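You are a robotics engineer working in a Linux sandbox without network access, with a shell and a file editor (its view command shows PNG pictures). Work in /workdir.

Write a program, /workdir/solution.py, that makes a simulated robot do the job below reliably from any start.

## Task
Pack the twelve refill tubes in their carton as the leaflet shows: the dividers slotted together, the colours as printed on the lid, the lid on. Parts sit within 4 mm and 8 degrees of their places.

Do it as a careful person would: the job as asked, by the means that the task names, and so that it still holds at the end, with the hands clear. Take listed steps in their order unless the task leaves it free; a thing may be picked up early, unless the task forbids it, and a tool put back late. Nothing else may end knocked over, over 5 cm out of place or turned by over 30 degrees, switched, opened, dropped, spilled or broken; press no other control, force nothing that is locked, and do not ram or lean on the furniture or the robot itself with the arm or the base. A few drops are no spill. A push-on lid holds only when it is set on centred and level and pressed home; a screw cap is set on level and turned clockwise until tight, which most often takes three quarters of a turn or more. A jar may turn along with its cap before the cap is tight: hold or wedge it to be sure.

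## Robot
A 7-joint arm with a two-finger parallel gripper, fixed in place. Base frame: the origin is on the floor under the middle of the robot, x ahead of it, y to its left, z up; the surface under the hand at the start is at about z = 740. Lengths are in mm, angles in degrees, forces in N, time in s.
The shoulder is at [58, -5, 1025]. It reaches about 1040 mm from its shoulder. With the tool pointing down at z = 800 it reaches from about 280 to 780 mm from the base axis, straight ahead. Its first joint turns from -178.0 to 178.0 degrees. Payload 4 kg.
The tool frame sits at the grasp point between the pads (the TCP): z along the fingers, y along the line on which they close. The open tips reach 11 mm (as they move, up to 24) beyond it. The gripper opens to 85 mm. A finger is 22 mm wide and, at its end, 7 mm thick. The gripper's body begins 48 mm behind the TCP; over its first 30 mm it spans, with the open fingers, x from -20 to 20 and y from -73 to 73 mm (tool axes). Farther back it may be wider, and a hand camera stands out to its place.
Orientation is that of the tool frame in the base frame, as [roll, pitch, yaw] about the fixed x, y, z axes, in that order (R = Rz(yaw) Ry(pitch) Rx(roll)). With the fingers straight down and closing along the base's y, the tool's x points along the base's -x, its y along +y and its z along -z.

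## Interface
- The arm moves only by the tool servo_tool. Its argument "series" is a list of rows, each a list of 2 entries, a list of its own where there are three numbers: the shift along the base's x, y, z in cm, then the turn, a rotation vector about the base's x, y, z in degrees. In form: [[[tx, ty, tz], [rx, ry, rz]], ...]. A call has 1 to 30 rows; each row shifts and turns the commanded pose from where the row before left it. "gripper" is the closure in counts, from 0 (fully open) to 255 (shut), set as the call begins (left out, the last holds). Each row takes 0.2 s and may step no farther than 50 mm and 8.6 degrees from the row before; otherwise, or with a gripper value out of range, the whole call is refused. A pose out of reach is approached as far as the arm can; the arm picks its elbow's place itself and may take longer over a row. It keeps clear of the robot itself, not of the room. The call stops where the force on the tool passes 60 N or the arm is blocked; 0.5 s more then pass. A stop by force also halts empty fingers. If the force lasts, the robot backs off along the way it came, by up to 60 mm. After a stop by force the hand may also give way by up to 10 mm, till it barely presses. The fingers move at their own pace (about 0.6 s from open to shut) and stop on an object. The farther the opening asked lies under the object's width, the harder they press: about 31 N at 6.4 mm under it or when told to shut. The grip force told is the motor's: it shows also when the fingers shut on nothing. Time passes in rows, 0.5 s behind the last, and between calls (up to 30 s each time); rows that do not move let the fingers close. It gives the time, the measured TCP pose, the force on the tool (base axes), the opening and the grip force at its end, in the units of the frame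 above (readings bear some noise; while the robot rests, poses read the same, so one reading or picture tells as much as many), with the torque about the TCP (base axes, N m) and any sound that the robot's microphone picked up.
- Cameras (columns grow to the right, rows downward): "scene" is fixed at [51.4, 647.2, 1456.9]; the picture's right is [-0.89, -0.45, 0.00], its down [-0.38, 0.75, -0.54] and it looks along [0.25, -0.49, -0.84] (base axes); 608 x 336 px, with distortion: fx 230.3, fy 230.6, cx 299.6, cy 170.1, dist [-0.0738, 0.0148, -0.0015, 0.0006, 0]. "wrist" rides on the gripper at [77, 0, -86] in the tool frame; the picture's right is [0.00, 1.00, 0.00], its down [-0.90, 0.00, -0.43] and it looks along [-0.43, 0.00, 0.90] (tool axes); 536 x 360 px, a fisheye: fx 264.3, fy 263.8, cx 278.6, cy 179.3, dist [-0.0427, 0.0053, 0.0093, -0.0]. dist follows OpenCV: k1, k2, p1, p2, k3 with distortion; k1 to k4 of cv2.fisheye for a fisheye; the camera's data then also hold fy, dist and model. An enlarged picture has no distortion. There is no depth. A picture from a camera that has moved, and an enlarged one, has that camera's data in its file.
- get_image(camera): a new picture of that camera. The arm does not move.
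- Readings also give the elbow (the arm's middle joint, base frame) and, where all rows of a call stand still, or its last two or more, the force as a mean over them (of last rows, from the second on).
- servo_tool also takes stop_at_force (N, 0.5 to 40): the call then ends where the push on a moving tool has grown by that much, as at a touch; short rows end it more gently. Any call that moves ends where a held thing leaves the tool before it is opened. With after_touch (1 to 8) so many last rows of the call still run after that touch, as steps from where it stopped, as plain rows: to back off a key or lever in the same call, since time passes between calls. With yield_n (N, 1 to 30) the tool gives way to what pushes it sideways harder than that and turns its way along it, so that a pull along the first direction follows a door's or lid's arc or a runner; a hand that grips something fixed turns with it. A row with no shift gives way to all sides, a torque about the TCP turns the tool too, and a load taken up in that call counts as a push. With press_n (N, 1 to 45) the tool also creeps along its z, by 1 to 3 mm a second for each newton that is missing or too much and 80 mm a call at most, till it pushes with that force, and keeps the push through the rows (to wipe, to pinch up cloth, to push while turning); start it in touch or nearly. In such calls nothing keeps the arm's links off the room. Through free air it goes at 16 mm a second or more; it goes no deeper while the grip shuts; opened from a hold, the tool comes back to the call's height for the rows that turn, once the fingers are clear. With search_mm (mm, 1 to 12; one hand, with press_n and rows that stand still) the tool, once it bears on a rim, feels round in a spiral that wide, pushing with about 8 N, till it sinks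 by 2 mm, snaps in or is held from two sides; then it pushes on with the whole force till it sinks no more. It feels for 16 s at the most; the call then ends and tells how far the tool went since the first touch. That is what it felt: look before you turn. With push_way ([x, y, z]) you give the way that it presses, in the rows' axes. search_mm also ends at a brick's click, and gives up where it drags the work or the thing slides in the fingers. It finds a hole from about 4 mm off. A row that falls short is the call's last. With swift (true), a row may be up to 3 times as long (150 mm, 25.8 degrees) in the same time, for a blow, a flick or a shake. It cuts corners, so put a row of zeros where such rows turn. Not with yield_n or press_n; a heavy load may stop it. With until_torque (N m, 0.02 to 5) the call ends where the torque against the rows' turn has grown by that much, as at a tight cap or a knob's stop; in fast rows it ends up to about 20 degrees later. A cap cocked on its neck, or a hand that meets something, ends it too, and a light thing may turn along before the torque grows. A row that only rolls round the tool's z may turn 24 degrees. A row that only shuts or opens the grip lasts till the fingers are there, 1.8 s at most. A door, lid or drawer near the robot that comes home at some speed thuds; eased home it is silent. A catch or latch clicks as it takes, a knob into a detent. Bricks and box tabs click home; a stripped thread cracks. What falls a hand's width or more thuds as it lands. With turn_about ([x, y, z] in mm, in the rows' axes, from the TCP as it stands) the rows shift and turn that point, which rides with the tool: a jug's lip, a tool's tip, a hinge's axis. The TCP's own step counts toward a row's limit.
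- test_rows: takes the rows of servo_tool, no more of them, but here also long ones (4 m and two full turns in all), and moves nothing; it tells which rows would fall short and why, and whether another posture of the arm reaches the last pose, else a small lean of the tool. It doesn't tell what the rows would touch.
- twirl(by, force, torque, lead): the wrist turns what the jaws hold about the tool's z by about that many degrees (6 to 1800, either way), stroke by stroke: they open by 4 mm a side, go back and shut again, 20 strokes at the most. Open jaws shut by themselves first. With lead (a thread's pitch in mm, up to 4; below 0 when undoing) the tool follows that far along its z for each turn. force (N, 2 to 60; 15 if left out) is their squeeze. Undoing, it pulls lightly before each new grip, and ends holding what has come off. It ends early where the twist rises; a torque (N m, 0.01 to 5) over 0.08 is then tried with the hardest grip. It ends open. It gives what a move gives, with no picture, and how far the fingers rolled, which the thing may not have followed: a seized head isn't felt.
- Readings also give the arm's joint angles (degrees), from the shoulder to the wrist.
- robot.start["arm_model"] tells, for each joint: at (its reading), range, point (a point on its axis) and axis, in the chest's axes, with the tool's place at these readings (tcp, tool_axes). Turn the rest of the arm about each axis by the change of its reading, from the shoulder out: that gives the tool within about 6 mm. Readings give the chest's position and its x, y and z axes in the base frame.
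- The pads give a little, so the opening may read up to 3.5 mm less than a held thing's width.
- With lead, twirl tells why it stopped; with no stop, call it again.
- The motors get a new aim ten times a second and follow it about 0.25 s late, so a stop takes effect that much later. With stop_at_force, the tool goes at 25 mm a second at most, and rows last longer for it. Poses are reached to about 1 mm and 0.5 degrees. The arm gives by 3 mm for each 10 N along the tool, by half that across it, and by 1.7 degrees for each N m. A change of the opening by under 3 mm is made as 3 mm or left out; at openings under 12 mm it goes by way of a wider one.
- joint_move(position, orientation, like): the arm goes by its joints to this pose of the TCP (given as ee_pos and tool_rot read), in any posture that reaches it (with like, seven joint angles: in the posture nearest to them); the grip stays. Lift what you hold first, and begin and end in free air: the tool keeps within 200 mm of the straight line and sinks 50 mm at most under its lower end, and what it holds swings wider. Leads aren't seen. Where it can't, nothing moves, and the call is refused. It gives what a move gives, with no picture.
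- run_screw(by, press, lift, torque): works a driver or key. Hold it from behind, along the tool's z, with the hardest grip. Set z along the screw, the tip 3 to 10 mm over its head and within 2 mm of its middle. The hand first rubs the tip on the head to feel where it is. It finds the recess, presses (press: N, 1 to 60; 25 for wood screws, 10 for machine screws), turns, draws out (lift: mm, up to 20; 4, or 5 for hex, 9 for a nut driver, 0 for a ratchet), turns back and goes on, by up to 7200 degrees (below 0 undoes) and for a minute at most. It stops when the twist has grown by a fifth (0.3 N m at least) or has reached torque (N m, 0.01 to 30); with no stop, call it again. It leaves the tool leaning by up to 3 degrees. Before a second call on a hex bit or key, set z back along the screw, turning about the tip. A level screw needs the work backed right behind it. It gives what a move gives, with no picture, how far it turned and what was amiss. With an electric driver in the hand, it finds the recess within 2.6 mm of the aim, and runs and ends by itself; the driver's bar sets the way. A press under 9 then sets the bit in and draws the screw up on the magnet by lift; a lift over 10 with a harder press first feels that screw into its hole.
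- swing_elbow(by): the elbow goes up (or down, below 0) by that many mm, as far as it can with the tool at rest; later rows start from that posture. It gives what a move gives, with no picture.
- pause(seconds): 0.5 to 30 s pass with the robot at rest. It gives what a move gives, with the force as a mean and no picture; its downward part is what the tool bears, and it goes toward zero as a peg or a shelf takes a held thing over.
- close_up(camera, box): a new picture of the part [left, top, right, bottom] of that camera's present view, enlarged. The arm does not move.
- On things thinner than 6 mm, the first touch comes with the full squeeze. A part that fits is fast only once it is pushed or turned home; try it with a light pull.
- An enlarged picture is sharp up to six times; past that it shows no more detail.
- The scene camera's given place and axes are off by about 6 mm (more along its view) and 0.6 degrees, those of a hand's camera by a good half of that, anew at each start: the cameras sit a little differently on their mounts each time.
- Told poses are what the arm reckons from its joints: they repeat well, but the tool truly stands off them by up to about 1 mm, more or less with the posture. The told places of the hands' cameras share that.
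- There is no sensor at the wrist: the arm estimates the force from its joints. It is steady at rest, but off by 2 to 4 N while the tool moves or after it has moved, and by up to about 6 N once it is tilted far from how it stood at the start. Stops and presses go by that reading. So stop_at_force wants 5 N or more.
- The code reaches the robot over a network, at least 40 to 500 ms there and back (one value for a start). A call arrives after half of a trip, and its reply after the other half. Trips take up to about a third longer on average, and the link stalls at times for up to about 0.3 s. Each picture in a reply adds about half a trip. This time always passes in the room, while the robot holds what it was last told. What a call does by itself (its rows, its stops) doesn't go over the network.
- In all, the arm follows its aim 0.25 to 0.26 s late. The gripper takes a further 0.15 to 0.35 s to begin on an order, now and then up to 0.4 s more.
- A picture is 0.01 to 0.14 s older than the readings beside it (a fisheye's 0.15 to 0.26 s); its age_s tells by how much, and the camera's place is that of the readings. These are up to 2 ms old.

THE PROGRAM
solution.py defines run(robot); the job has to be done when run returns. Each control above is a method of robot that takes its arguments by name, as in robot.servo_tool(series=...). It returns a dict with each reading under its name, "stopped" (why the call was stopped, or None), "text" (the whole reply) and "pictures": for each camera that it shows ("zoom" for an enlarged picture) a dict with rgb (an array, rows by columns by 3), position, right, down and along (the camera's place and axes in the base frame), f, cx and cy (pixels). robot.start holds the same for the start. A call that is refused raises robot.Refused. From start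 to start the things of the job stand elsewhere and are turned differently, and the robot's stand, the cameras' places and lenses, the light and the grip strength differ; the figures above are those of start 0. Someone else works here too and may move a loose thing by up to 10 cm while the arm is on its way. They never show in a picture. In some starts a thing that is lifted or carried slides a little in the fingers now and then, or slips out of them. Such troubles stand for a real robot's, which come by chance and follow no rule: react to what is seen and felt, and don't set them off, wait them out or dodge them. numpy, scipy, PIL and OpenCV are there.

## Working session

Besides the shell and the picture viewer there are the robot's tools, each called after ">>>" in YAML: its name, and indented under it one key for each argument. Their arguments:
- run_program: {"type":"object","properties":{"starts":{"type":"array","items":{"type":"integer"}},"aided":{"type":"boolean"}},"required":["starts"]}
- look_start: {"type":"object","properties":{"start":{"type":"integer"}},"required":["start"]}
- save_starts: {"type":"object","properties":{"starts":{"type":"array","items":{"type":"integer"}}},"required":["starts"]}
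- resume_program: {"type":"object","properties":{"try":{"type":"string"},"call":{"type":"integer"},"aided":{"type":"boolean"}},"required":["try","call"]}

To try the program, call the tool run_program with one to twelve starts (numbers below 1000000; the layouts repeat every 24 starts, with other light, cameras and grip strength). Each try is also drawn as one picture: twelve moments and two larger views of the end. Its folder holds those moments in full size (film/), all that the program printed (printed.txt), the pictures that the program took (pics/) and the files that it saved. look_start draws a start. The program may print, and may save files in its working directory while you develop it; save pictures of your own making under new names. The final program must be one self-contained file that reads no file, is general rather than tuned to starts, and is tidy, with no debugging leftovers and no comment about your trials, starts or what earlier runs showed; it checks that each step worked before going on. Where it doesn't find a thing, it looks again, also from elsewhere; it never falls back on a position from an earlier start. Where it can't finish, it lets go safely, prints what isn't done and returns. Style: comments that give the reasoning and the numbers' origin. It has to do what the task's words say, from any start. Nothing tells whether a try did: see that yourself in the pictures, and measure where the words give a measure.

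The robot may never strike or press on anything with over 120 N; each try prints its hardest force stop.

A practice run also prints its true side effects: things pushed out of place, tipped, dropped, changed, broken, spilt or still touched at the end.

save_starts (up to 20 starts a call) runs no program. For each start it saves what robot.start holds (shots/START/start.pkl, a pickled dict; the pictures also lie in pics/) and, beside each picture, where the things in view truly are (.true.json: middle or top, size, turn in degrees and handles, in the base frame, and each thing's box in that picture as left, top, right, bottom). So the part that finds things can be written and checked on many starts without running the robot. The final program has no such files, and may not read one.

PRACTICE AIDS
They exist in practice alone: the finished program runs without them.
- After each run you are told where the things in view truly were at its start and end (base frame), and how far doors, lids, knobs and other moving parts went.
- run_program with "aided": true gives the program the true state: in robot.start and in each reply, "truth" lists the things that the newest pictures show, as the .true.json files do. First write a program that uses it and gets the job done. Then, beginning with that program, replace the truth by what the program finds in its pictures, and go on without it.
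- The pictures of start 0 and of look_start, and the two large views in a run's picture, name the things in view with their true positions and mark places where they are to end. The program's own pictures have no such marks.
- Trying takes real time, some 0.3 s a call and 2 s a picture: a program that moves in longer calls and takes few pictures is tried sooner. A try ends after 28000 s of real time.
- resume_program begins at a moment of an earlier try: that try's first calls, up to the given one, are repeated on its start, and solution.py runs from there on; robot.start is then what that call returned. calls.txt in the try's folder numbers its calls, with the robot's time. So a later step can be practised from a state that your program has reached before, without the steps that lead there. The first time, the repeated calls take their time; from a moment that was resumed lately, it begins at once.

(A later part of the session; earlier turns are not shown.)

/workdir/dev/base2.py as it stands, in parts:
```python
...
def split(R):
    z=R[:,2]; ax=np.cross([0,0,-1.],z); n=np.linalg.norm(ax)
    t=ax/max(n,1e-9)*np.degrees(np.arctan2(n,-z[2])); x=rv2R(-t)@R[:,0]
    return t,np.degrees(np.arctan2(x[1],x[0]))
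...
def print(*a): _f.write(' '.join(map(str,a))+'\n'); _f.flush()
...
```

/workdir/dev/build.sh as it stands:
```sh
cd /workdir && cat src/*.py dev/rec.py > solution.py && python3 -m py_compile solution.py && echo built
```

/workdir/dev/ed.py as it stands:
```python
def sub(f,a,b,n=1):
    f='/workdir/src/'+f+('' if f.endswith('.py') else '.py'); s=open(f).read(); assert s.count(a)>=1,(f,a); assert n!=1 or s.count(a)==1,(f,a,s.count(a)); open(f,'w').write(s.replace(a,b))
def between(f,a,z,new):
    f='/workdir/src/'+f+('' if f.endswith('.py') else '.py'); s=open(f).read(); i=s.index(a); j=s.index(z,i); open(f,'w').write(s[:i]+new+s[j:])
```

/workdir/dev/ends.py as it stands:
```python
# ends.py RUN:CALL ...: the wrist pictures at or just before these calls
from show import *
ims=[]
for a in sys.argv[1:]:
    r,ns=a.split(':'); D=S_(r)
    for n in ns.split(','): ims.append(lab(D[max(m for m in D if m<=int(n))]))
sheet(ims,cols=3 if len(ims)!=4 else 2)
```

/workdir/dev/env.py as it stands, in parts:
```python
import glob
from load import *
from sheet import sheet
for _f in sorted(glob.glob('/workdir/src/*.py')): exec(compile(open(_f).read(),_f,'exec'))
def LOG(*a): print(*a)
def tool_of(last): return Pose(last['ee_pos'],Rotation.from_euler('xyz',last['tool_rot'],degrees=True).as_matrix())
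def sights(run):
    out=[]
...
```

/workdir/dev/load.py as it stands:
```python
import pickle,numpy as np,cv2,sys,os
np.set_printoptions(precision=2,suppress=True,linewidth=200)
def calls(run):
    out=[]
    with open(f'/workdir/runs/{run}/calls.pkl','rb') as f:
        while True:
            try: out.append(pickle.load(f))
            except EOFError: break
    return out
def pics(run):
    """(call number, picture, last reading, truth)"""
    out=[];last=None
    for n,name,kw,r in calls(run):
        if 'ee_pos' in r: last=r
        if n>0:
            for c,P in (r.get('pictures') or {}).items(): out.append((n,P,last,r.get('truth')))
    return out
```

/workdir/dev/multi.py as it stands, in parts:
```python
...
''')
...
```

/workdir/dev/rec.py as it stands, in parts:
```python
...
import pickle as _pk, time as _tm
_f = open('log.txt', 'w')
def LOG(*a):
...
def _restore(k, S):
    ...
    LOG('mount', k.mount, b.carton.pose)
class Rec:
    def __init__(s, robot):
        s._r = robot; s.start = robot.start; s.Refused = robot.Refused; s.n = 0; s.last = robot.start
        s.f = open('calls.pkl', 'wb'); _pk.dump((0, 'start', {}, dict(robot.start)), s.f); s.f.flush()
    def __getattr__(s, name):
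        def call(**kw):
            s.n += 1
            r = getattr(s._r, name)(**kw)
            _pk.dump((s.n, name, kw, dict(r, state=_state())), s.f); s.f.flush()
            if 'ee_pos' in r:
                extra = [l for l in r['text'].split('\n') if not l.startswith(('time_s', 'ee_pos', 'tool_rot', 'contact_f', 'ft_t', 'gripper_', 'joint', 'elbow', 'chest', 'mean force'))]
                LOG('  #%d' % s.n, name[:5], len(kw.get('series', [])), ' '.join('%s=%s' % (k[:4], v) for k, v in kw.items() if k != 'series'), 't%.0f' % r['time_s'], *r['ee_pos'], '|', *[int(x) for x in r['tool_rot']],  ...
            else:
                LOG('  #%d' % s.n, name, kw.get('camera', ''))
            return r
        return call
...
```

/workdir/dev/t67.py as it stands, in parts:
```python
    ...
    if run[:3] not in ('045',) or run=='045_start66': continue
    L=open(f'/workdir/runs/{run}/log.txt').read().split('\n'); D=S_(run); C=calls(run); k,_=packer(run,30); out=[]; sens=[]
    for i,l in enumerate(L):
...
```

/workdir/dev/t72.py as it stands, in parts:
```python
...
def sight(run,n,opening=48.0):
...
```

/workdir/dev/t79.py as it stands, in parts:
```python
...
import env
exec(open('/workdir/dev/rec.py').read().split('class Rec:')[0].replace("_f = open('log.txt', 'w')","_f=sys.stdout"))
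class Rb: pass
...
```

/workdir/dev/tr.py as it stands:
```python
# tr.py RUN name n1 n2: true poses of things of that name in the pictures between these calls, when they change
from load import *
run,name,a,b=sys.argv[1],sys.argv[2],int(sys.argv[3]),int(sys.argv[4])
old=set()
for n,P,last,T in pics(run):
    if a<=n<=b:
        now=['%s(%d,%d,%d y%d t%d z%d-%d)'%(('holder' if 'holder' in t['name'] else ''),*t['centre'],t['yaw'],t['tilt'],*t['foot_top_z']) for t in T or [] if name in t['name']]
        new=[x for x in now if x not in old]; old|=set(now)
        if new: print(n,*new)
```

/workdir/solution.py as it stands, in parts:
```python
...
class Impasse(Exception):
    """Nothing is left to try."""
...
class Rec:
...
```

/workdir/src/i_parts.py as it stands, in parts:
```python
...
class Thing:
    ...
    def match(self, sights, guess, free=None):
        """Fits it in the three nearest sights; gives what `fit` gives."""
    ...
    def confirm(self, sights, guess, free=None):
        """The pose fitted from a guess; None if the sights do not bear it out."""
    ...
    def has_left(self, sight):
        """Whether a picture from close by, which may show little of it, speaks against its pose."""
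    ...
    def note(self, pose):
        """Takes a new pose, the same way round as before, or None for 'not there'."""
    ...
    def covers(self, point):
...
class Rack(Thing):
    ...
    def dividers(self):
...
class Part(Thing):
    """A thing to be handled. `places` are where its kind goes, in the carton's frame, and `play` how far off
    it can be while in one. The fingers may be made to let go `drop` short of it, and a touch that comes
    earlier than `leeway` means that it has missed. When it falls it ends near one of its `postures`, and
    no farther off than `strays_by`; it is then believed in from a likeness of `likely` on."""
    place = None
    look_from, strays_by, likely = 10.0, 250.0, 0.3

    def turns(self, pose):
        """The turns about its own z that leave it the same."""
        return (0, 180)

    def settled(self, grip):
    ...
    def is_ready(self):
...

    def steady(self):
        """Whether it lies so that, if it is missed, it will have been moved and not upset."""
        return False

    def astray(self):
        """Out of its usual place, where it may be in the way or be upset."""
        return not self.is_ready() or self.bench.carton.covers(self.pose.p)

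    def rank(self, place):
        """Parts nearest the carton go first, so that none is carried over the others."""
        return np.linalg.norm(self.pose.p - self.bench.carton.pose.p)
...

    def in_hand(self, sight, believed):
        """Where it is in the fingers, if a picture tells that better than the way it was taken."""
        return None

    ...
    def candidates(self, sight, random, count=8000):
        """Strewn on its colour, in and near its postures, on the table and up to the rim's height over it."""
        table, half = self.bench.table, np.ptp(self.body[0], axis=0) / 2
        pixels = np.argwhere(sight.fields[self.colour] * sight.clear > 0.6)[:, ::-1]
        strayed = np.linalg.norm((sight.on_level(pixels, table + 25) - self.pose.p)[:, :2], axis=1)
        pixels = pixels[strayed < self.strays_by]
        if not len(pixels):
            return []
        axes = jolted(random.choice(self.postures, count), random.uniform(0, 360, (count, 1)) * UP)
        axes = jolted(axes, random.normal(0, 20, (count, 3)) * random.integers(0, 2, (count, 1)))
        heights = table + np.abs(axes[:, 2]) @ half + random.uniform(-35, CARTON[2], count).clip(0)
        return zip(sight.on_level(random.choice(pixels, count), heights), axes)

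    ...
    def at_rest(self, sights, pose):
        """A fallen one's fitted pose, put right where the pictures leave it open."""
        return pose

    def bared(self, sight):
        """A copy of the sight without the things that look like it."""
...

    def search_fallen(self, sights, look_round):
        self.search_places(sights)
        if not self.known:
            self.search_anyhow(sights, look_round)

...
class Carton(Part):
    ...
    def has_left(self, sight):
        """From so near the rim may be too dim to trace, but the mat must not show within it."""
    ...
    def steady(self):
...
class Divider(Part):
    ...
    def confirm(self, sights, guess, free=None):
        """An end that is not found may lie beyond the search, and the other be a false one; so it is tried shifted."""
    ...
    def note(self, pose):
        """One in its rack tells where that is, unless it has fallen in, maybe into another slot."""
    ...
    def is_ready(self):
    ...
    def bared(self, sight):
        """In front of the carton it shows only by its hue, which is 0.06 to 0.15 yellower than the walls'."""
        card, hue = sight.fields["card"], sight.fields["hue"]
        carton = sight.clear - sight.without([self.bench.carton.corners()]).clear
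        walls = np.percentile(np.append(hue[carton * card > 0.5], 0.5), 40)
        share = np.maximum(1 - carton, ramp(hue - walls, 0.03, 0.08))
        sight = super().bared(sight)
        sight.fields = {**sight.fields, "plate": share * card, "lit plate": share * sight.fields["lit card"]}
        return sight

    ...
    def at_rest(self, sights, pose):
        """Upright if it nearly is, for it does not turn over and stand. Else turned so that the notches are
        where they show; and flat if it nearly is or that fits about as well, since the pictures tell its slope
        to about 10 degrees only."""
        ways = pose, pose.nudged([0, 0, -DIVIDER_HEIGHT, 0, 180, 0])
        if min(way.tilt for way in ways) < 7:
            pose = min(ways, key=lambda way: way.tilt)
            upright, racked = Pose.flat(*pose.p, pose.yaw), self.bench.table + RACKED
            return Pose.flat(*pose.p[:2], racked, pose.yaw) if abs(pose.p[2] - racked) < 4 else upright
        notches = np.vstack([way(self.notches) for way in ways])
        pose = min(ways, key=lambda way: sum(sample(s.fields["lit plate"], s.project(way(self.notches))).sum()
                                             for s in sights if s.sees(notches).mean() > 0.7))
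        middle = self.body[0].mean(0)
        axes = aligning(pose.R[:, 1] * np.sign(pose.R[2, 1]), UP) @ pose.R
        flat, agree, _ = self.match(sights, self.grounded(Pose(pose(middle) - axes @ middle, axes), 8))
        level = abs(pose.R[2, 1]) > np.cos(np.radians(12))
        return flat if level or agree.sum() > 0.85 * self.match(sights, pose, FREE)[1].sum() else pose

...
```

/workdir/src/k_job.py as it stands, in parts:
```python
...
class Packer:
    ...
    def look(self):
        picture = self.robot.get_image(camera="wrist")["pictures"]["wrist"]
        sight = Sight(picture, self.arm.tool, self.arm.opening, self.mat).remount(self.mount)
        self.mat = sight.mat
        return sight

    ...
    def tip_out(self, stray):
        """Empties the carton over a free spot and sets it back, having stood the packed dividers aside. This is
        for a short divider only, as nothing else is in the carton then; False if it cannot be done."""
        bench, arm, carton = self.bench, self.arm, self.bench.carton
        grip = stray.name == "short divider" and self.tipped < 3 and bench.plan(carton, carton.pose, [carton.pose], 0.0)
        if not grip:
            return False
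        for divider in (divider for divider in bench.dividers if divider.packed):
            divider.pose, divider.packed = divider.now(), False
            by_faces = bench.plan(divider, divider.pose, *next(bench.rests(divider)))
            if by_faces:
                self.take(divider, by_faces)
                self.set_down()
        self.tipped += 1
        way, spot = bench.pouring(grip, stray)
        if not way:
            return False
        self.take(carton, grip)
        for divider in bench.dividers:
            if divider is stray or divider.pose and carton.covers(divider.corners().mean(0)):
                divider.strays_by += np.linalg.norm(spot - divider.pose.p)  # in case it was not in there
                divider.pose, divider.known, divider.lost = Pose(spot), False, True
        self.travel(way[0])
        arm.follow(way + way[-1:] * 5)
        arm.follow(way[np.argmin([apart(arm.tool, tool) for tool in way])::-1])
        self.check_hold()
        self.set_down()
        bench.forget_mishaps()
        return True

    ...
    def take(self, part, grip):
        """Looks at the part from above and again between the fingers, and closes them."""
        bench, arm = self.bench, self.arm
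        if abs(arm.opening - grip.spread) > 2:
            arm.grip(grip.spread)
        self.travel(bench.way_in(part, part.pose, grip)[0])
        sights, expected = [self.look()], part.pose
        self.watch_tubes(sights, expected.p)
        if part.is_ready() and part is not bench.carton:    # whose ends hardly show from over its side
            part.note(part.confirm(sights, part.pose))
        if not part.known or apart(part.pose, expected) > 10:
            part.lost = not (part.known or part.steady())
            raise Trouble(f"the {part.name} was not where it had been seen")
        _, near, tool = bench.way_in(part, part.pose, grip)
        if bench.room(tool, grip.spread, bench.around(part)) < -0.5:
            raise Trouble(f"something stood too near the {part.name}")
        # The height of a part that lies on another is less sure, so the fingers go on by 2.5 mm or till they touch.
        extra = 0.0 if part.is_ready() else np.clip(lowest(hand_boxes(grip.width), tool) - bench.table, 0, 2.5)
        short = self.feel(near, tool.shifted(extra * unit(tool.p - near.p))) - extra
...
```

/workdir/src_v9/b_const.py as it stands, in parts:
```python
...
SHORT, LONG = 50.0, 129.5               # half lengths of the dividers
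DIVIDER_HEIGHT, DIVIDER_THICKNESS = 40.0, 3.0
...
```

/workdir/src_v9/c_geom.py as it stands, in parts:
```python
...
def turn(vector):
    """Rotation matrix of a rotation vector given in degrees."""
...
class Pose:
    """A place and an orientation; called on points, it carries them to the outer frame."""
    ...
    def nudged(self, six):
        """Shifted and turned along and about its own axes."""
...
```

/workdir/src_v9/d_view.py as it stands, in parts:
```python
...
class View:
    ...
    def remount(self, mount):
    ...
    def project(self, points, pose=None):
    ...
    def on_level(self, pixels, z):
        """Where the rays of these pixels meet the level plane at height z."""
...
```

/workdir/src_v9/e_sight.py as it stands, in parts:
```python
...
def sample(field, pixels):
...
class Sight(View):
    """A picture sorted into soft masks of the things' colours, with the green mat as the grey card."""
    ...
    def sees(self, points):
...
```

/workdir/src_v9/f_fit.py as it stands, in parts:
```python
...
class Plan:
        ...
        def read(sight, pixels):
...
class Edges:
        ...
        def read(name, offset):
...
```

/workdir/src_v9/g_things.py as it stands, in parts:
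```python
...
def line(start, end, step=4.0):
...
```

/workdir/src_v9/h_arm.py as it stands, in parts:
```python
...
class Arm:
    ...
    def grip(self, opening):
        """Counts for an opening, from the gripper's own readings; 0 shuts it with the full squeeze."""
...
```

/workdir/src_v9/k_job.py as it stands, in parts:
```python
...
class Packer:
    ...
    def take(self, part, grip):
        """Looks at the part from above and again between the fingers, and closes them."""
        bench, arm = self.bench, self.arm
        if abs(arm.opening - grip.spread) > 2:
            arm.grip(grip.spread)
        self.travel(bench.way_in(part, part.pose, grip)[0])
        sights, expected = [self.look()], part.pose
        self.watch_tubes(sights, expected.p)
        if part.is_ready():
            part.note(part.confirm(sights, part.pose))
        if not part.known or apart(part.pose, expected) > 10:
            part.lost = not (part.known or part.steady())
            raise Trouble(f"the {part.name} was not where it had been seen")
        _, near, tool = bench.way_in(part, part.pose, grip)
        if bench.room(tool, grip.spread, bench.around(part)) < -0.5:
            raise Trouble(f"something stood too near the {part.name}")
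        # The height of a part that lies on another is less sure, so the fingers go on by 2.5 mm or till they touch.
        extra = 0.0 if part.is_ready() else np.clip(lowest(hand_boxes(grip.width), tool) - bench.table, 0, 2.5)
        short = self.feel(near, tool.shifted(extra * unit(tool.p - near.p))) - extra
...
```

```bash
cd /workdir/dev; for s in 204 207 213; do echo "== $s"; python3 story.py 075_start$s | grep -v "hunt\|has left\|way fault" | awk '/DROP/{f=1} f' | grep -v "fallen.* \(-[0-9.]*\|0\.[0-5][0-9]*\)$" | cut -c1-110 | head -44; done
```

```text
== 204
61 DROP sd -0.00
63 ! sd slipped out of the fingers
78 fallen (438 343 786|3 -7 -44) [28 28 9 13] [58 63 33 22] 0.61
120 fallen (358 436 813|52 -76 -34) [26 24 4 10] [35 38 11 20] 0.61
120 TAKE sd (397 445 814|35 86 53) False
128 ! fingers closed to 0 mm on the sd
254 SET DOWN sd (644 83 780|0. 0. 180) 0.00
269 SET DOWN sd (644 -16 780|0. 0. 180) 0.00
276 pouring 9 [564 143 740] 135
282 ! carton was not between the fingers
415 pouring 8 [564 143 740] 135
425 SET DOWN carton (438 413 740|0. 0. 133) 0.00
432 ! sd may have lain unseen in the carton
446 fallen (533 170 780|4 -3 160) [49 31 17 10] [51 51 33 17] 0.84
446 TAKE sd (533 170 780|0. 0. -19) True
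460 ! sd missed its place, 67 mm short of home
460 SET DOWN sd (444 203 780|0. 0. 30) 0.00
469 TAKE sd (445 203 780|0. 0. 30) True
477 ! sd slipped out of the fingers
491 fallen (444 204 779|-0.5 -0.3 29) [71 35 6 33] [71 72 30 33] 0.96
491 TAKE sd (444 204 780|0. 0. 29) True
505 ! sd missed its place, 54 mm short of home
505 SET DOWN sd (444 203 780|0. 0. 30) 0.00
514 TAKE sd (452 207 780|0. 0. 29) True
523 PRINT Stopped (Impasse): LIMIT
523 SET DOWN sd (444 203 780|0. 0. 30) 0.00
524 PRINT Stopped (Impasse): LIMIT
524 PRINT 10 lines; ['Stopped (Impasse): LIMIT', 'Stopped (Impasse): LIMIT']
== 207
93 DROP sd -0.00
95 ! sd slipped out of the fingers
154 fallen (322 457 799|-4 -6 138) [20 9 6 9] [48 48 22 22] 0.78
217 SET DOWN sd (405 207 779|-0. -0. -150) 0.00
232 SET DOWN sd (305 347 779|-0. -0. -120) 0.00
247 SET DOWN sd (525 47 779|0. 0. 180) 0.00
262 ! sd slipped out of the fingers
288 pouring 7 [565 247 739] 135
299 SET DOWN carton (335 504 739|0. 0. 137) 0.00
306 ! sd could not be taken where it lay
328 fallen (859 -183 743|35 -108 -94) [37 0 19 10] [48 48 22 22] 0.89
336 fallen (886 -213 747|77 35 29) [ 0 33 9 21] [48 48 22 22] 0.88
344 fallen (859 -184 743|35 -108 -93) [36 0 20 10] [48 48 22 22] 0.89
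361 fallen (900 -304 742|44 97 100) [18 34 0 16] [48 48 22 22] 0.76
369 fallen (900 -303 741|44 97 100) [18 33 0 16] [48 48 22 22] 0.75
377 fallen (870 -330 740|86 -38 -37) [35 19 16 0] [48 48 22 22] 0.75
377 TAKE sd (304 534 782|0. 0. 46) True
392 ! sd missed its place, 43 mm short of home
392 SET DOWN sd (565 247 779|0. 0. 30) 0.00
401 TAKE sd (306 347 779|-0. -0. -120) True
415 ! sd missed its place, 45 mm short of home
415 SET DOWN sd (305 347 779|-0. -0. -120) 0.00
424 TAKE sd (306 347 779|-0. -0. -120) True
438 ! sd missed its place, 44 mm short of home
438 SET DOWN sd (305 347 779|-0. -0. -120) 0.00
447 TAKE sd (305 347 779|-0. -0. -119) True
461 ! sd missed its place, 45 mm short of home
461 SET DOWN sd (305 347 779|-0. -0. -120) 0.00
470 TAKE sd (306 348 779|-0. -0. -120) True
484 ! sd missed its place, 46 mm short of home
484 SET DOWN sd (305 347 779|-0. -0. -120) 0.00
493 TAKE sd (305 347 779|-0. -0. -119) True
507 ! sd missed its place, 45 mm short of home
507 SET DOWN sd (305 347 779|-0. -0. -120) 0.00
516 TAKE sd (306 347 779|-0. -0. -120) True
521 PRINT Stopped (Impasse): LIMIT
523 PRINT 11 lines; ['Stopped (Impasse): LIMIT']
== 213
66 DROP sd -90
68 ! sd slipped out of the fingers
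102 fallen (301 522 812|22 -27 -81) [27 29 1 3] [64 70 22 22] 0.70
119 fallen (306 475 816|24 -23 -80) [10 48 12 16] [50 52 33 22] 0.77
119 TAKE sd (306 475 816|24 -23 -80) False
125 ! sd was not between the fingers
137 fallen (297 479 741|75 -70 -64) [16 65 28 19] [33 72 29 28] 0.91
145 SET DOWN sd (504 377 779|-0. -0. -150) 0.00
160 SET DOWN sd (464 437 779|-0. -0. -120) 0.00
167 pouring 9 [544 177 739] 135
178 SET DOWN carton (340 471 739|0. 0. 93) 0.00
185 ! sd could not be taken where it lay
204 fallen (492 172 743|77 -32 -39) [58 66 21 18] [64 71 22 30] 0.90
204 TAKE sd (463 439 779|-0. -0. -120) True
220 TAKE sd (504 378 779|-0. -0. -149) True
236 TAKE sd (490 172 741|84 -37 -37) False
243 SET DOWN sd (103 540 769|18 55 132) 8
264 fallen (98 538 767|19 58 133) [67 70 29 26] [72 70 33 27] 0.99
264 TAKE sd (98 538 768|19 58 133) False
271 SET DOWN sd (504 377 779|0. 0. 30) 0.00
278 TAKE sd (505 378 779|0. 0. 29) True
286 ! sd slipped out of the fingers
302 fallen (506 377 741|26 -104 -115) [71 22 30 33] [71 72 33 33] 0.86
302 TAKE sd (42 620 789|0. 0. 52) True
318 TAKE sd (16 639 789|0. 0. 52) True
334 SLIDE sd [ 4 -69 0. ] [ 4 -69 0. ] (516 360 766|172 51 0.) (array([0., 0., 0.]), 33)
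344 ! sd could not be taken where it lay
360 fallen (509 317 741|27 -106 -113) [72 40 32 33] [72 72 33 33] 0.91
360 TAKE sd (529 282 741|87 23 23) False
367 SET DOWN sd (1 620 769|19 55 132) 7
388 fallen (-0.3 618 768|18 53 133) [65 72 22 33] [72 72 33 33] 0.99
388 TAKE sd (-0.3 618 770|18 53 133) False
395 ! sd slipped out of the fingers
412 fallen (3 611 766|19 59 130) [60 72 12 33] [67 72 22 33] 0.99
412 shove (3 611 767|19 59 130) 12 (-60 642 766|161 78 0.) (30 571 766|161 78 0.)
418 ! sd could not be taken where it lay
435 fallen (30 592 740|34 106 102) [40 72 21 26] [70 72 22 33] 0.86
435 shove (30 591 741|36 105 105) inf
435 SLIDE sd [ 22 -19 0. ] [ 22 -19 0. ] (18 575 766|123 131 0.) (array([0., 0., 0.]), 93)
444 ! sd could not be taken where it lay
461 fallen (49 574 738|36 110 100) [42 72 20 22] [70 72 22 33] 0.86
461 shove (49 574 741|36 105 105) inf
461 SLIDE sd [29 -5 0. ] [29 -5 0. ] (31 550 766|139 113 0.) (array([0., 0., 0.]), 78)
471 ! sd could not be taken where it lay
```

```bash
cd /workdir/dev; grep -n "def search_dividers" -A24 ../src/g_things.py; grep -n "def divider_outline" -A12 ../src/g_things.py;  grep -n "def likeness" -A40 ../src/*.py | cut -d- -f3- | cut -c1-150; python3 tr.py 075_start204 'short divider' 425 500 | cut -c1-200; python3 tr.py 075_start207 'short divider' 90 330 | cut -c1-200; grep "#28[012] \|has left" -A1 ../runs/075_start204/log.txt | tail -22 | cut -c1-160 | head -8
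```

```text
85:def search_dividers(sights, plan, table, half_length, offsets, yaws, others):
86-    """A rack with dividers at these offsets across it, away from the other things' (pose, half sizes)."""
87-    z = table + RACKED
88-    edges = plan.cut_edges(sights, z)
89-    dark = plan.colour(sights, table + 15, "dark")
90-    mat = plan.colour(sights, z, "mat", 0.5)
91-    for pose, half in others:
92-        edges[plan.within(pose, half[0] + 8, half[1] + 8)] = 0
93-    tops = np.vstack([line((-half_length, v, 0), (half_length, v, 0), 2) for v in offsets])
94-    beyond = np.vstack([line((s * (half_length + 5), v, 0), (s * (half_length + 25), v, 0), 2)
95-                        for v in offsets for s in (-1, 1)])
96-    rack = np.vstack([sheet_of(half_length / 2, 14) + (0, v, 0) for v in offsets])
97-    return plan.best(lambda yaw: (plan.mean_under(edges, tops, yaw) - 0.3 * plan.mean_under(edges, beyond, yaw))
98-                     * ramp(plan.mean_under(dark, rack, yaw), -0.1, 0.2)
99-                     * ramp(plan.mean_under(mat, beyond, yaw), -0.2, 0.4), yaws, z)
100-
101-
102-def search_rack(sights, plan, table, half, on_table):
103-    """An empty rack: its footprint is where a sight shows dark grey both at its top's height and at its foot's.
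104-    Beside the table the robot's stand looks the same."""
105-    def read(sight, pixels):
106-        return np.minimum(sample(sight.fields["grey"], pixels), sample(sight.fields["grey"], plan.pixels(sight, table)))
107-    grey = plan.layer(sights, table + RACK_HEIGHT, read, 0.5) * on_table
108-    inside, around = rectangle(*half - 2.5, 0), rectangle(*half + 4, 0)
109-    return plan.best(lambda yaw: plan.mean_under(grey, inside, yaw) - plan.mean_under(grey, around, yaw),
59:def divider_outline(half_length):
60-    """Of a standing one: the top edge as a bright line, in two halves, and its two ends."""
61-    return ([Edges("light", line((s * 8, 0, 0), (s * (half_length - 3), 0, 0), 3), (1, 0, 0), (0, 1, 0), 1.5)
62-             for s in (-1, 1)]
63-            + [Edges("light", line((s * half_length, -0.4, 0), (s * half_length, 0.4, 0), 0.2), (0, 1, 0), (s, 0, 0))
64-               for s in (-1, 1)])
65-
66-
67-def borders(half_length, step):
68-    """A divider's four edges in its middle plane, as (points, along, out)."""
69-    x, z = half_length, -DIVIDER_HEIGHT
70-    return ([(line((4 - x, 0, at), (x - 4, 0, at), step), ALONG, s * UP) for at, s in ((0, 1), (z, -1))]
71-            + [(line((s * x, 0, -4), (s * x, 0, z + 4), 0.75 * step), UP, s * ALONG) for s in (-1, 1)])
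../src/f_fit.py:144:def likeness(sights, part, carton, places, axes):
    """How well the sights agree with each of many poses of a part, 1 at most. Each of its probes is (field,
    points, weight): points that should show that field, or not, if the weight is below 0. A sight counts as
    much as it shows of the part's face, since edge on it would match any thin line."""
    def placed(points):
        return places[:, None] + points @ axes.transpose(0, 2, 1)

    total, count = 0.0, 0.3
    for sight in sights:
        eyes = (sight.pose.p - places)[:, None] @ axes
        probes, face = part.probes(eyes), part.face_shown(eyes)
        for field, points, weight in probes:
            points = placed(points)
            pixels = sight.project(points)
            shown = sample(sight.clear, pixels) * ~carton.hides(points, sight.pose.p)
            total = total + face * weight * ((2 * sample(sight.fields[field], pixels) - 1) * shown).mean(1)
        count = count + face
    sunk = carton.pose.p[2] - 2 - places[:, 2] - (axes[:, 2] @ part.shape.T).min(1)
    return total / count - np.maximum(sunk, 0) / 40 - np.maximum(carton.fills(placed(probes[0][1])).mean(1) - 0.25, 0)


def jolted(axes, by):
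    return Rotation.from_rotvec(np.radians(by)).as_matrix() @ axes


def hunt(sights, part, carton):
    """The likeliest poses of a part that may lie anyhow, best first, and the best one's likeness. They are
    bred from the part's candidates, each a centre and axes."""
    random, middle = np.random.default_rng(0), part.body[0].mean(0)

    def score(centres, axes):
        return likeness(sights, part, carton, centres - axes @ middle, axes)

    candidates = [candidate for sight in sights for candidate in part.candidates(sight, random)]
    if not candidates:
        return [], 0.0
    centres, axes = map(np.array, zip(*candidates))
    # Each of the best climbs on its own, so that a good guess is not crowded out by a lucky one.
    best = np.argsort(-score(centres, axes))[:120]
    centres, axes = centres[best], axes[best]
    for size in np.geomspace(6, 0.4, 28):

../src/i_parts.py:282:    def likeness(self, sights, pose):
        return likeness(sights, self, self.bench.carton, pose.p[None], pose.R[None])[0]


class Carton(Part):
    """It is only ever lifted to tip out a divider that the hand cannot get at."""
    name = "carton"
    outline = staticmethod(carton_outline)
    body = np.array([[CARTON * (-1, -1, 0), CARTON]])
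    shape = np.vstack([rectangle(RIM[0] + d, RIM[1] + d, CARTON[2], 3) for d in (-1, 1.5)]
                      + [rectangle(*RIM, z, 6) for z in (58, 45, 30, 15)]
                      + [line((-130, v, FLOOR + DIVIDER_HEIGHT), (130, v, FLOOR + DIVIDER_HEIGHT)) for v in (-43, 43)])

    @staticmethod
    def plausible(agree, visible):
        """A side and an end fix it; a rim in front of a lit wall may not show."""
        sharp = agree >= np.maximum(7, 0.5 * visible)
        return agree.sum() >= max(25, 0.55 * visible.sum()) and sharp[:2].any() and sharp[2:].any()

    def search(self, sights, plan):
        """At first the camera is not calibrated, so each sight is tried alone and at any distance. Later a
        divider can pass for an end, so both ends have to show."""
        guess, score = search_carton(sights, plan, self.bench.table)
        LOG('search carton', guess, score)
        if self.pose:
            pose, agree, visible = self.best_match(sights, [self.pose, guess])
            self.note(pose if self.plausible(agree, visible) and agree[2:].min() >= 10 else None)
        elif score > 0.15:
            pose = next(filter(None, (self.confirm([sight], guess, LEVEL) for sight in sights[::-1])), None)
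            self.note(pose and Pose((*pose.p[:2], guess.p[2]), pose.R))

    def has_left(self, sight):
        """From so near the rim may be too dim to trace, but the mat must not show within it."""
        inside = self.pose(sheet_of(*RIM - 8, CARTON[2]))
        mat = sample(sight.fields["mat"], sight.project(inside))[sight.sees(inside)]
        pose = self.confirm([sight], self.pose)
        LOG('has left', len(mat), mat.sum() / max(len(mat), 1))
        return np.linalg.norm(pose.p - self.pose.p) > 4 if pose else mat.sum() > 0.08 * len(mat)

    def stays(self, sights):
        """Whether the packed tubes' caps bear out its pose. They may stand 2.5 mm off their cells' middles."""
427 (94,551,770 y34 t0 z750-790) (112,524,770 y34 t0 z750-790) (532,172,760 y159 t180 z740-780) (645,-17,760 y0 t0 z740-780) (646,83,760 y0 t0 z740-780)
456 (440,416,862 y-137 t180 z842-882)
460 (441,415,862 y-137 t180 z842-882)
462 (446,204,862 y-150 t180 z842-882)
467 (447,205,760 y-150 t180 z740-780)
479 (446,205,760 y-150 t180 z740-780)
90 (16,573,770 y54 t0 z750-790) (303,536,763 y48 t0 z743-783) (336,506,763 y48 t0 z743-783) (368,476,763 y48 t0 z743-783) (400,446,763 y48 t0 z743-783)
97 (253,569,792 y48 t49 z741-843)
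215 (303,535,763 y48 t0 z743-783) (336,505,763 y48 t0 z743-783) (368,475,763 y48 t0 z743-783) (401,445,763 y47 t0 z743-783)
219 (254,569,792 y48 t49 z741-843) (303,536,763 y47 t0 z743-783) (336,505,763 y47 t0 z743-783) (368,476,763 y47 t0 z743-783) (406,208,862 y30 t0 z842-882)
224 (407,208,760 y30 t0 z740-780)
234 (303,535,763 y47 t0 z743-783) (306,349,861 y60 t0 z841-882)
239 (307,348,760 y60 t0 z740-780)
249 (255,569,792 y48 t49 z741-843) (304,535,763 y47 t0 z743-783) (526,47,862 y0 t0 z842-882)
254 (526,48,760 y0 t0 z740-780)
264 (304,534,763 y47 t0 z743-783)
301 (282,548,867 y47 t90 z844-890) (303,533,864 y47 t1 z844-884)
306 (284,549,766 y47 t90 z743-789) (306,534,763 y47 t0 z743-783)
has left 209 0.0
  #34 servo 1 grip=218 t72 497.2 349.1 780.7 | 179 0 43 F 0 2 0 w 11.9 g0 q 29 51 -17 80 18 50 -8 
--
has left 235 0.0
  #50 servo 1 grip=218 t99 467.6 381.7 779.9 | -179 0 43 F 0 0 2 w 11.9 g0 q 33 51 -17 80 16 51 -12 
--
  #280 servo 2  t628 389.8 389.2 864.7 | -179 40 133 F -1 3 -3 w 16.7 g0 q 56 53 -25 77 52 86 35 
  #281 servo 15 stop=8 t631 388.5 390.4 827.6 | 180 40 133 F -2 3 0 w 16.7 g0 q 57 56 -24 78 53 82 33 stopped in row 12: the force on the tool changed by as muc
```

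```bash
cd /workdir/dev; cat > /tmp/e7.py <<'EOF'
from ed import *
sub('k_job','''                divider.strays_by += np.linalg.norm(spot - divider.pose.p)  # in case it was not in there
''','')
sub('i_parts','''        strayed = np.linalg.norm((sight.on_level(pixels, table + 25) - self.pose.p)[:, :2], axis=1)
        pixels = pixels[strayed < self.strays_by]
''','''        spots = sight.on_level(pixels, table + 25)[:, :2]
        strayed, by_carton = (np.linalg.norm(spots - thing.pose.p[:2], axis=1) for thing in (self, self.bench.carton))
        pixels = pixels[(strayed < self.strays_by) | (by_carton < 200)]
''')
sub('i_parts','''    no farther off than `strays_by`; it is then believed in from a likeness of `likely` on."""''','''    by the carton or no farther off than `strays_by`; it is then believed in from a likeness of `likely` on."""''')
EOF
PYTHONPATH=. python3 /tmp/e7.py; cat > t80.py <<'EOF'
from env import *
import re
exec(open('/workdir/dev/rec.py').read().split('class Rec:')[0].replace("_f = open('log.txt', 'w')","_f=sys.stdout"))
LOG=lambda *a:None
class Rb: pass
cases=[]
for f in sorted(glob.glob('/workdir/runs/0[67]*/log.txt')):
    n=0
    for l in open(f):
        m=re.match(r'  #(\d+)',l)
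        if m: n=int(m[1])
        m=re.match(r'fallen P\[\[(.*?)\]\|\[(.*?)\]\] \[(.*?)\] \[(.*?)\] (\S+)',l)
        if m and len(m[3].split())==4:
            p=Pose(list(map(float,m[1].split())),turn(list(map(float,m[2].split()))))
            a,v=(np.array(m[i].split(),int) for i in (3,4))
            if min(p.tilt,180-p.tilt)<7 and float(m[5])>0.6 and a.sum()>0.6*v.sum(): cases.append((f.split('/')[-2],n,p))
for run,n,p in cases[-24:]:
    C=calls(run); rb=Rb(); rb.start=C[0][3]; k=Packer(rb); P=[(m,r) for m,name,_,r in C if name=='get_image' and m<=n][-3:]
    _restore(k,P[-1][1]['state']); b=k.bench
    d=next(d for d in b.dividers if d.lost); S=[]
    for m,r in P:
        last=[x for mm,_,_,x in C if mm<m and 'ee_pos' in x][-1]
        S.append(d.bared(Sight(r['pictures']['wrist'],tool_of(last),last['gripper_width'],k.mat).remount(k.mount)))
    ways=sorted([p,p.nudged([0,0,-40,0,180,0])],key=lambda w:w.tilt); notches=np.vstack([w(d.notches) for w in ways])
    T=[t for t in P[-1][1].get('truth') or [] if 'divider' in t['name'] and 'holder' not in t['name']]
    t=min(T,key=lambda t:np.linalg.norm(np.subtract(t['centre'],p((0,0,-20))))) if T else None
    print(run,n,d.name[:5],np.round(ways[0].p),t and (t['tilt'],round(np.linalg.norm(np.subtract(t['centre'],p((0,0,-20)))))),
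      [[round(float(sample(s.fields['lit plate'],s.project(w(d.notches))).mean()),2) for w in ways] for s in S if s.sees(notches).mean()>0.7])
EOF
python3 t80.py 2>&1 | cut -c1-150
```

```text
074_start203 230 short [116. 402. 779.] (0, 1) [[0.01, 0.53], [0.63, 0.63], [0.17, 1.18]]
074_start209 117 short [362. 541. 822.] (0, 2) [[0.25, 0.28], [0.95, 0.37], [0.0, 0.0]]
075_start204 446 short [533. 171. 781.] (180, 1) [[1.15, 0.46], [0.99, 0.33]]
075_start204 491 short [445. 204. 779.] (180, 2) [[1.31, 0.16], [1.09, 1.07], [1.01, 0.01]]
075_start216 228 short [581.  48. 780.] (0, 2) [[1.46, 1.92], [0.02, 0.81], [1.08, 0.82]]
075_start221 92 short [342. 282. 781.] (180, 2) [[1.33, 1.44], [1.29, 1.29], [1.56, 1.17]]
075_start233 362 short [643. 107. 778.] (0, 3) [[0.39, 1.1], [1.16, 1.71], [0.2, 0.57]]
```

```bash
cd /workdir/dev; python3 story.py 075_start221 | grep -v "hunt\|has left\|way fault" | awk '/DROP/{f=1} f' | cut -c1-110 | head -30; python3 tr.py 075_start221 'short divider' 80 180 | cut -c1-100 | tail -8; python3 ends.py 075_start221:88,90,92 075_start204:442,444,446
```

```text
47 DROP sd -0.00
49 ! sd slipped out of the fingers
63 fallen (551 286 808|114 -14 -113) [29 32 6 12] [45 52 11 22] 0.73
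63 TAKE sd (551 286 808|114 -14 -113) False
71 SET DOWN sd (332 298 780|0. 0. -60) 0.00
92 fallen (342 282 781|-0.6 3 120) [62 55 4 32] [63 69 22 33] 0.86
92 TAKE sd (342 282 780|0. 0. -59) True
106 ! sd missed its place, 65 mm short of home
106 SET DOWN sd (392 278 780|-0. -0. -150) 0.00
115 TAKE sd (397 280 780|-0. -0. -149) True
129 ! sd missed its place, 66 mm short of home
129 SET DOWN sd (392 278 780|-0. -0. -150) 0.00
138 TAKE sd (393 279 780|-0. -0. -150) True
152 ! sd missed its place, 66 mm short of home
152 SET DOWN sd (392 278 780|-0. -0. -150) 0.00
161 TAKE sd (393 278 780|-0. -0. -150) True
177 PRINT Stopped (Impasse): RECOVERED [1, 1, 0, 0, 0, 0] tipped 0
179 PRINT 6 lines; ['Stopped (Impasse): RECOVERED [1, 1, 0, 0, 0, 0] tipped 0']
129 (583,117,863 y-173 t179 z842-883) (590,73,763 y8 t0 z743-783)
131 (392,278,862 y-150 t179 z841-882)
136 (392,279,760 y-150 t180 z740-780)
148 (587,117,862 y-173 t180 z842-882)
152 (587,116,862 y-173 t179 z841-883)
154 (394,280,863 y-150 t179 z842-883)
171 (583,116,861 y-173 t180 z841-882)
174 (584,117,763 y-173 t180 z743-783)
```

View /workdir/tmp/a.png

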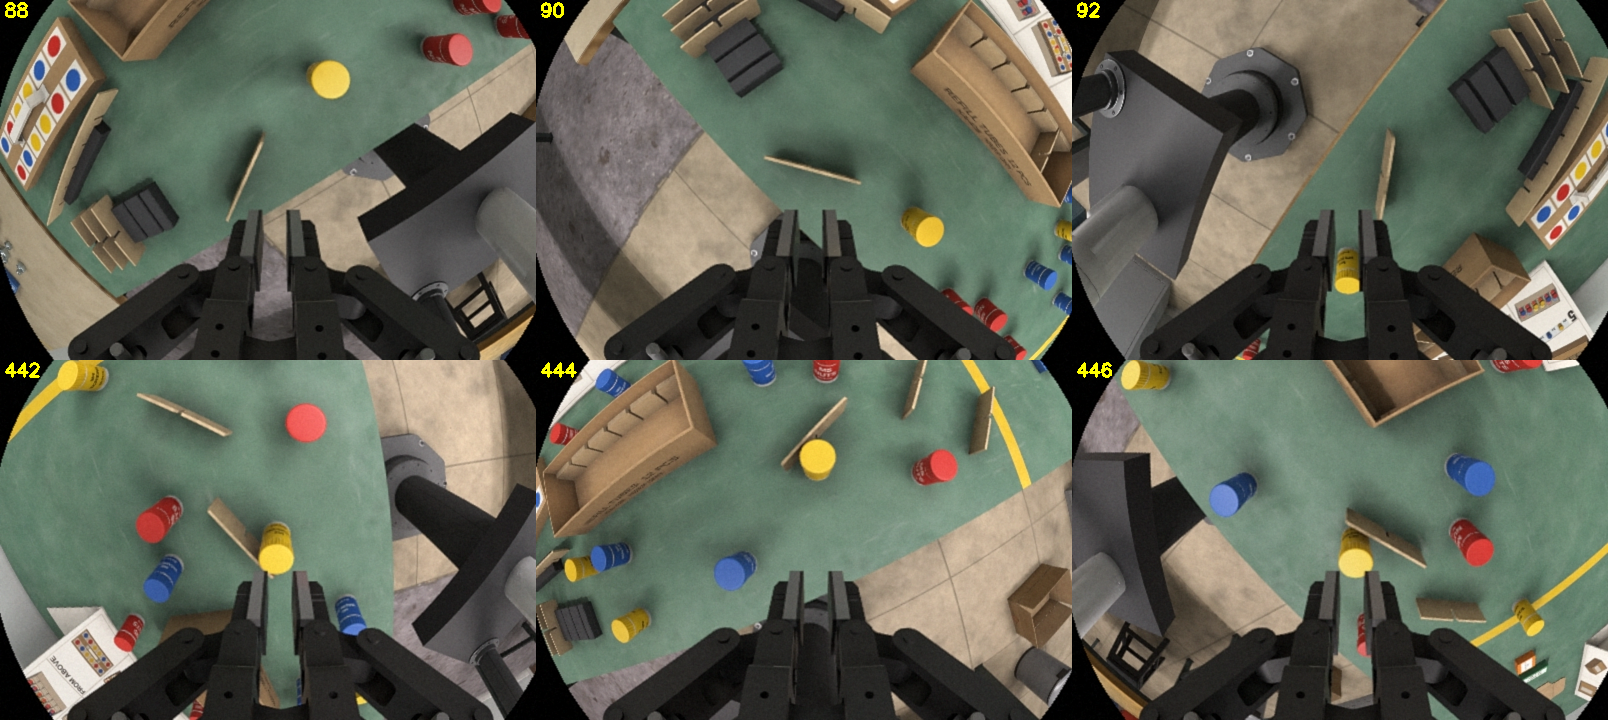

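```bash
cd /workdir/dev; grep -n '"light"' ../src/e_sight.py | cut -c1-160; cat > t81.py <<'EOF'
from env import *
import re
exec(open('/workdir/dev/rec.py').read().split('class Rec:')[0].replace("_f = open('log.txt', 'w')","_f=sys.stdout"))
LOG=lambda *a:None
class Rb: pass
from multiprocessing import Pool
def one(run):
    out=[]; C=calls(run); rb=Rb(); rb.start=C[0][3]; k=Packer(rb); n=0; want=None; todo=[]
    for l in open(f'/workdir/runs/{run}/log.txt'):
        m=re.match(r'  #(\d+) (\w+)',l)
        if m:
            n=int(m[1])
            if want and m[2]=='get_image': todo.append((n,want)); want=None
        m=re.match(r'TAKE short divider P\[\[(.*?)\]\|\[(.*?)\]\]',l)
        if m:
            p=Pose(list(map(float,m[1].split())),turn(list(map(float,m[2].split()))))
            want=p if p.tilt<0.1 else None
    for n,p in todo:
        r=[r for m,_,_,r in C if m==n][0]; _restore(k,r['state']); d=k.bench.dividers[0]
        last=[x for mm,_,_,x in C if mm<n and 'ee_pos' in x][-1]
        s=Sight(r['pictures']['wrist'],tool_of(last),last['gripper_width'],k.mat).remount(k.mount)
        q=d.confirm([s],p)
        T=[t for t in r.get('truth') or [] if 'divider' in t['name'] and 'holder' not in t['name']]
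        if not q or not T: continue
        t=min(T,key=lambda t:np.linalg.norm(np.subtract(t['centre'],p((0,0,-20)))))
        pts=q(line((-14,0,0),(14,0,0),0.5)); v=sample(s.fields['light'],s.project(pts)); x=np.linspace(-14,14,len(v))
        out.append((run,n,round(p.p[2]-k.bench.table),t['tilt'],round(float(s.sees(pts).mean()),2),round(float(v[abs(x)<5].min()/np.median(v)),2),round(float(np.median(v)-v[abs(x)<5].min()),2)))
    return out
runs=[f.split('/')[-2] for f in sorted(glob.glob('/workdir/runs/07[245]*/log.txt'))]
R=sum(Pool(4).map(one,runs),[])
for r in R:
    if r[3]>90: print(r)
up=[r for r in R if r[3]<90]; print(len(up))
for r in sorted(up,key=lambda r:-r[5])[:8]: print(r)
print(np.percentile([r[5] for r in up],[5,25,50,75,95]))
EOF
python3 t81.py 2>&1 | tail -24
```

```text
27:            "light": r,
  fit short divider [-0.35 -0.46  0.  ] [ 0.    0.   -0.21] [14 14  5  5] [14 14  5  5] True
  fit short divider [-0.43 -0.08  0.  ] [ 0.    0.   -0.22] [14 14  5  5] [14 14  5  5] True
  fit short divider [-0.39  0.12  0.  ] [0.   0.   0.11] [14 14  5  5] [14 14  5  5] True
  fit short divider [-0.17  0.14  0.  ] [0.   0.   0.21] [14 14  5  5] [14 14  5  5] True
  fit short divider [ 0.12 -0.21  0.  ] [ 0.    0.   -0.16] [14 14  5  5] [14 14  5  5] True
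  fit short divider [-0.11  0.01  0.  ] [ 0.   0.  -0.1] [14 14  5  5] [14 14  5  5] True
  fit short divider [-0.11 -1.03  0.  ] [ 0.    0.   -0.27] [14 14  5  5] [14 14  5  5] True
('075_start204', 449, 40, 180, 1.0, 0.97, 6.64)
('075_start204', 472, 40, 180, 1.0, 0.98, 3.93)
('075_start204', 494, 40, 180, 1.0, 0.98, 3.4)
('075_start204', 517, 40, 180, 1.0, 0.98, 3.12)
('075_start221', 95, 40, 180, 1.0, 0.98, 3.96)
('075_start221', 118, 40, 180, 1.0, 1.0, 0.28)
('075_start221', 141, 40, 180, 1.0, 0.98, 4.07)
203
('075_start215', 200, 43, 0, 1.0, 0.99, 1.34)
('075_start215', 193, 43, 0, 1.0, 0.78, 42.47)
('074_start201', 343, 40, 0, 1.0, 0.53, 89.87)
('075_start215', 158, 43, 0, 1.0, 0.53, 85.8)
('074_start201', 177, 40, 0, 1.0, 0.52, 92.91)
('072_start160', 87, 50, 0, 1.0, 0.49, 88.82)
('072_start163', 24, 50, 0, 1.0, 0.49, 96.32)
('075_start204', 23, 50, 0, 1.0, 0.49, 84.89)
[0.29 0.33 0.37 0.42 0.48]
```

```bash
cd /workdir/dev; cat > /tmp/e8.py <<'EOF'
from ed import *
sub('k_job','''        if part.is_ready() and part is not bench.carton:    # whose ends hardly show from over its side
            part.note(part.confirm(sights, part.pose))
''','''        if part.is_ready():
            part.note(part.from_above(sights[0]))
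''')
sub('i_parts','''    def in_hand(self, sight, believed):
        """Where it is in the fingers''','''    def from_above(self, sight):
        """Its pose as it shows just before it is taken; None if it is not there."""
        return self.confirm([sight], self.pose)

    def in_hand(self, sight, believed):
        """Where it is in the fingers''')
sub('i_parts','''    def steady(self):
        return True

    def turns(self, pose):
        return (0,)
''','''    def steady(self):
        return True

    def from_above(self, sight):
        """Its ends hardly show from over a side wall, and do not matter for the grip."""
        return None if self.has_left(sight) else self.pose

    def turns(self, pose):
        return (0,)
''')
sub('i_parts','''    def search_fallen(self, sights, look_round):
        """In a groove''','''    def from_above(self, sight):
        """One that has fallen may stand on its head. The right way up, a short one has a notch in the middle of
        its top edge and the long one has none; in a notch the light drops to about half."""
        pose = super().from_above(sight)
        if not pose or self.racked or self.bench.carton.covers(pose.p):
            return pose
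        edge = pose(line((-14, 0, 0), (14, 0, 0), 0.5))
        light = sample(sight.fields["light"], sight.project(edge))
        notched = light[18:-18].min() < 0.8 * np.median(light)
        return self.overturned(pose) if sight.sees(edge).all() and notched != (self.half_length == SHORT) else pose

    @staticmethod
    def overturned(pose):
        return pose.nudged([0, 0, -DIVIDER_HEIGHT, 0, 180, 0])

    def search_fallen(self, sights, look_round):
        """In a groove''')
sub('i_parts','''        """Upright if it nearly is, for it does not turn over and stand. Else turned so that the notches are
        where they show; and flat if it nearly is or that fits about as well, since the pictures tell its slope
        to about 10 degrees only."""
        ways = pose, pose.nudged([0, 0, -DIVIDER_HEIGHT, 0, 180, 0])
''','''        """Upright if it nearly stands, till `from_above` tells better. Else turned so that the notches are
        where they show; and flat if it nearly is or that fits about as well, since the pictures tell its slope
        to about 10 degrees only."""
        ways = pose, self.overturned(pose)
''')
EOF
PYTHONPATH=. python3 /tmp/e8.py; sed -e "s/TAKE short divider/TAKE long divider/; s/dividers\[0\]/dividers[-1]/; s/07\[245\]/0[67]/; s/sorted(up,key=lambda r:-r\[5\])/sorted(up,key=lambda r:r[5])/" t81.py > t82.py; python3 t82.py 2>&1 | grep -v "fit \|mount" | tail -12;  DIV=1 python3 multi.py 075_start221:91
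```

```text
33
('065_start139', 119, 50, 0, 1.0, 0.93, 11.9)
('070_start155', 104, 50, 0, 1.0, 0.94, 10.56)
('062_start129', 103, 50, 0, 1.0, 0.95, 10.81)
('062_start133', 103, 50, 0, 1.0, 0.97, 6.79)
('070_start149', 104, 50, 0, 1.0, 0.97, 4.59)
('072_start160', 103, 50, 0, 1.0, 0.97, 5.94)
('072_start162', 103, 50, 0, 1.0, 0.97, 5.38)
('072_start163', 104, 50, 0, 1.0, 0.97, 5.92)
[0.95 0.98 0.99 0.99 1.  ]
built
075_start221 91
```

```bash
cd /workdir/dev; cat >> multi.py <<'EOF'
open('/workdir/solution.py','a').write('''
_ga = Rec.__getattr__
def _lim(s, name):
    if s.n > %d and name == 'get_image': raise Impasse('LIMIT')
    return _ga(s, name)
Rec.__getattr__ = _lim
''' % int(os.environ.get('LIM', 400)))
EOF
DIV=1 LIM=260 python3 multi.py 075_start221:91
```

```text
built
075_start221 91
```

>>> resume_program:
  try: "075_start221"
  call: 91
  aided: true

```text
start 221: the program ran to its end; ended at 832 s after 248 calls; force stops 0; side effects: none; picture: runs/076_start221/film.png
truly, at the start (base frame, mm): tube carton middle [578.0, 160.0, 775.0], turned -83.0 degrees; short divider middle [397.0, 539.0, 770.0], turned -10.0 degrees; short divider middle [391.0, 507.0, 770.0], turned -10.0 degrees; short divider middle [385.0, 476.0, 770.0], turned -10.0 degrees; short divider middle [379.0, 445.0, 770.0], turned -10.0 degrees; short divider middle [373.0, 413.0, 770.0], turned -10.0 degrees; long divider middle [496.0, 469.0, 770.0], turned -81.0 degrees; red refill tube middle [327.0, -106.0, 770.0], turned -176.0 degrees; blue refill tube middle [513.0, -247.0, 770.0], turned 4.0 degrees; yellow refill tube middle [654.0, -257.0, 770.0], turned 115.0 degrees; yellow refill tube middle [330.0, -271.0, 770.0], turned -76.0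 degrees; red refill tube middle [378.0, -48.0, 770.0], turned -41.0 degrees; blue refill tube middle [483.0, -86.0, 770.0], turned -100.0 degrees; blue refill tube middle [566.0, -150.0, 770.0], turned 49.0 degrees; red refill tube middle [371.0, -192.0, 770.0], turned 103.0 degrees; yellow refill tube middle [383.0, 157.0, 770.0], turned 157.0 degrees
truly, at the end (base frame, mm): tube carton middle [578.0, 158.0, 775.0], turned -83.0 degrees; short divider middle [567.0, 246.0, 763.0], turned 7.0 degrees; short divider middle [572.0, 202.0, 763.0], turned 7.0 degrees; short divider middle [578.0, 158.0, 763.0], turned 7.0 degrees; short divider middle [584.0, 115.0, 763.0], turned -173.0 degrees; short divider middle [589.0, 71.0, 763.0], turned 7.0 degrees; long divider middle [578.0, 158.0, 763.0], turned -83.0 degrees; red refill tube middle [327.0, -106.0, 770.0], turned -176.0 degrees; blue refill tube middle [513.0, -247.0, 770.0], turned 4.0 degrees; yellow refill tube middle [654.0, -257.0, 770.0], turned 115.0 degrees; yellow refill tube middle [330.0, -271.0, 770.0], turned -76.0 degrees; red refill tube middle [378.0, -48.0, 770.0], turned -41.0 degrees; blue refill tube middle [483.0, -86.0, 770.0], turned -100.0 degrees; blue refill tube middle [566.0, -150.0, 770.0], turned 49.0 degrees; red refill tube middle [371.0, -192.0, 770.0], turned 103.0 degrees; yellow refill tube middle [383.0, 157.0, 770.0], turned 157.0 degrees
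Again: the short divider was not where it had been seen
Again: the short divider was not where it had been seen
Again: the short divider slipped out of the fingers
Stopped (Impasse): dividers done
Not packed: red tube, red tube, red tube, red tube, blue tube, blue tube, blue tube, blue tube, yellow tube, yellow tube, yellow tube, yellow tube, lid
```

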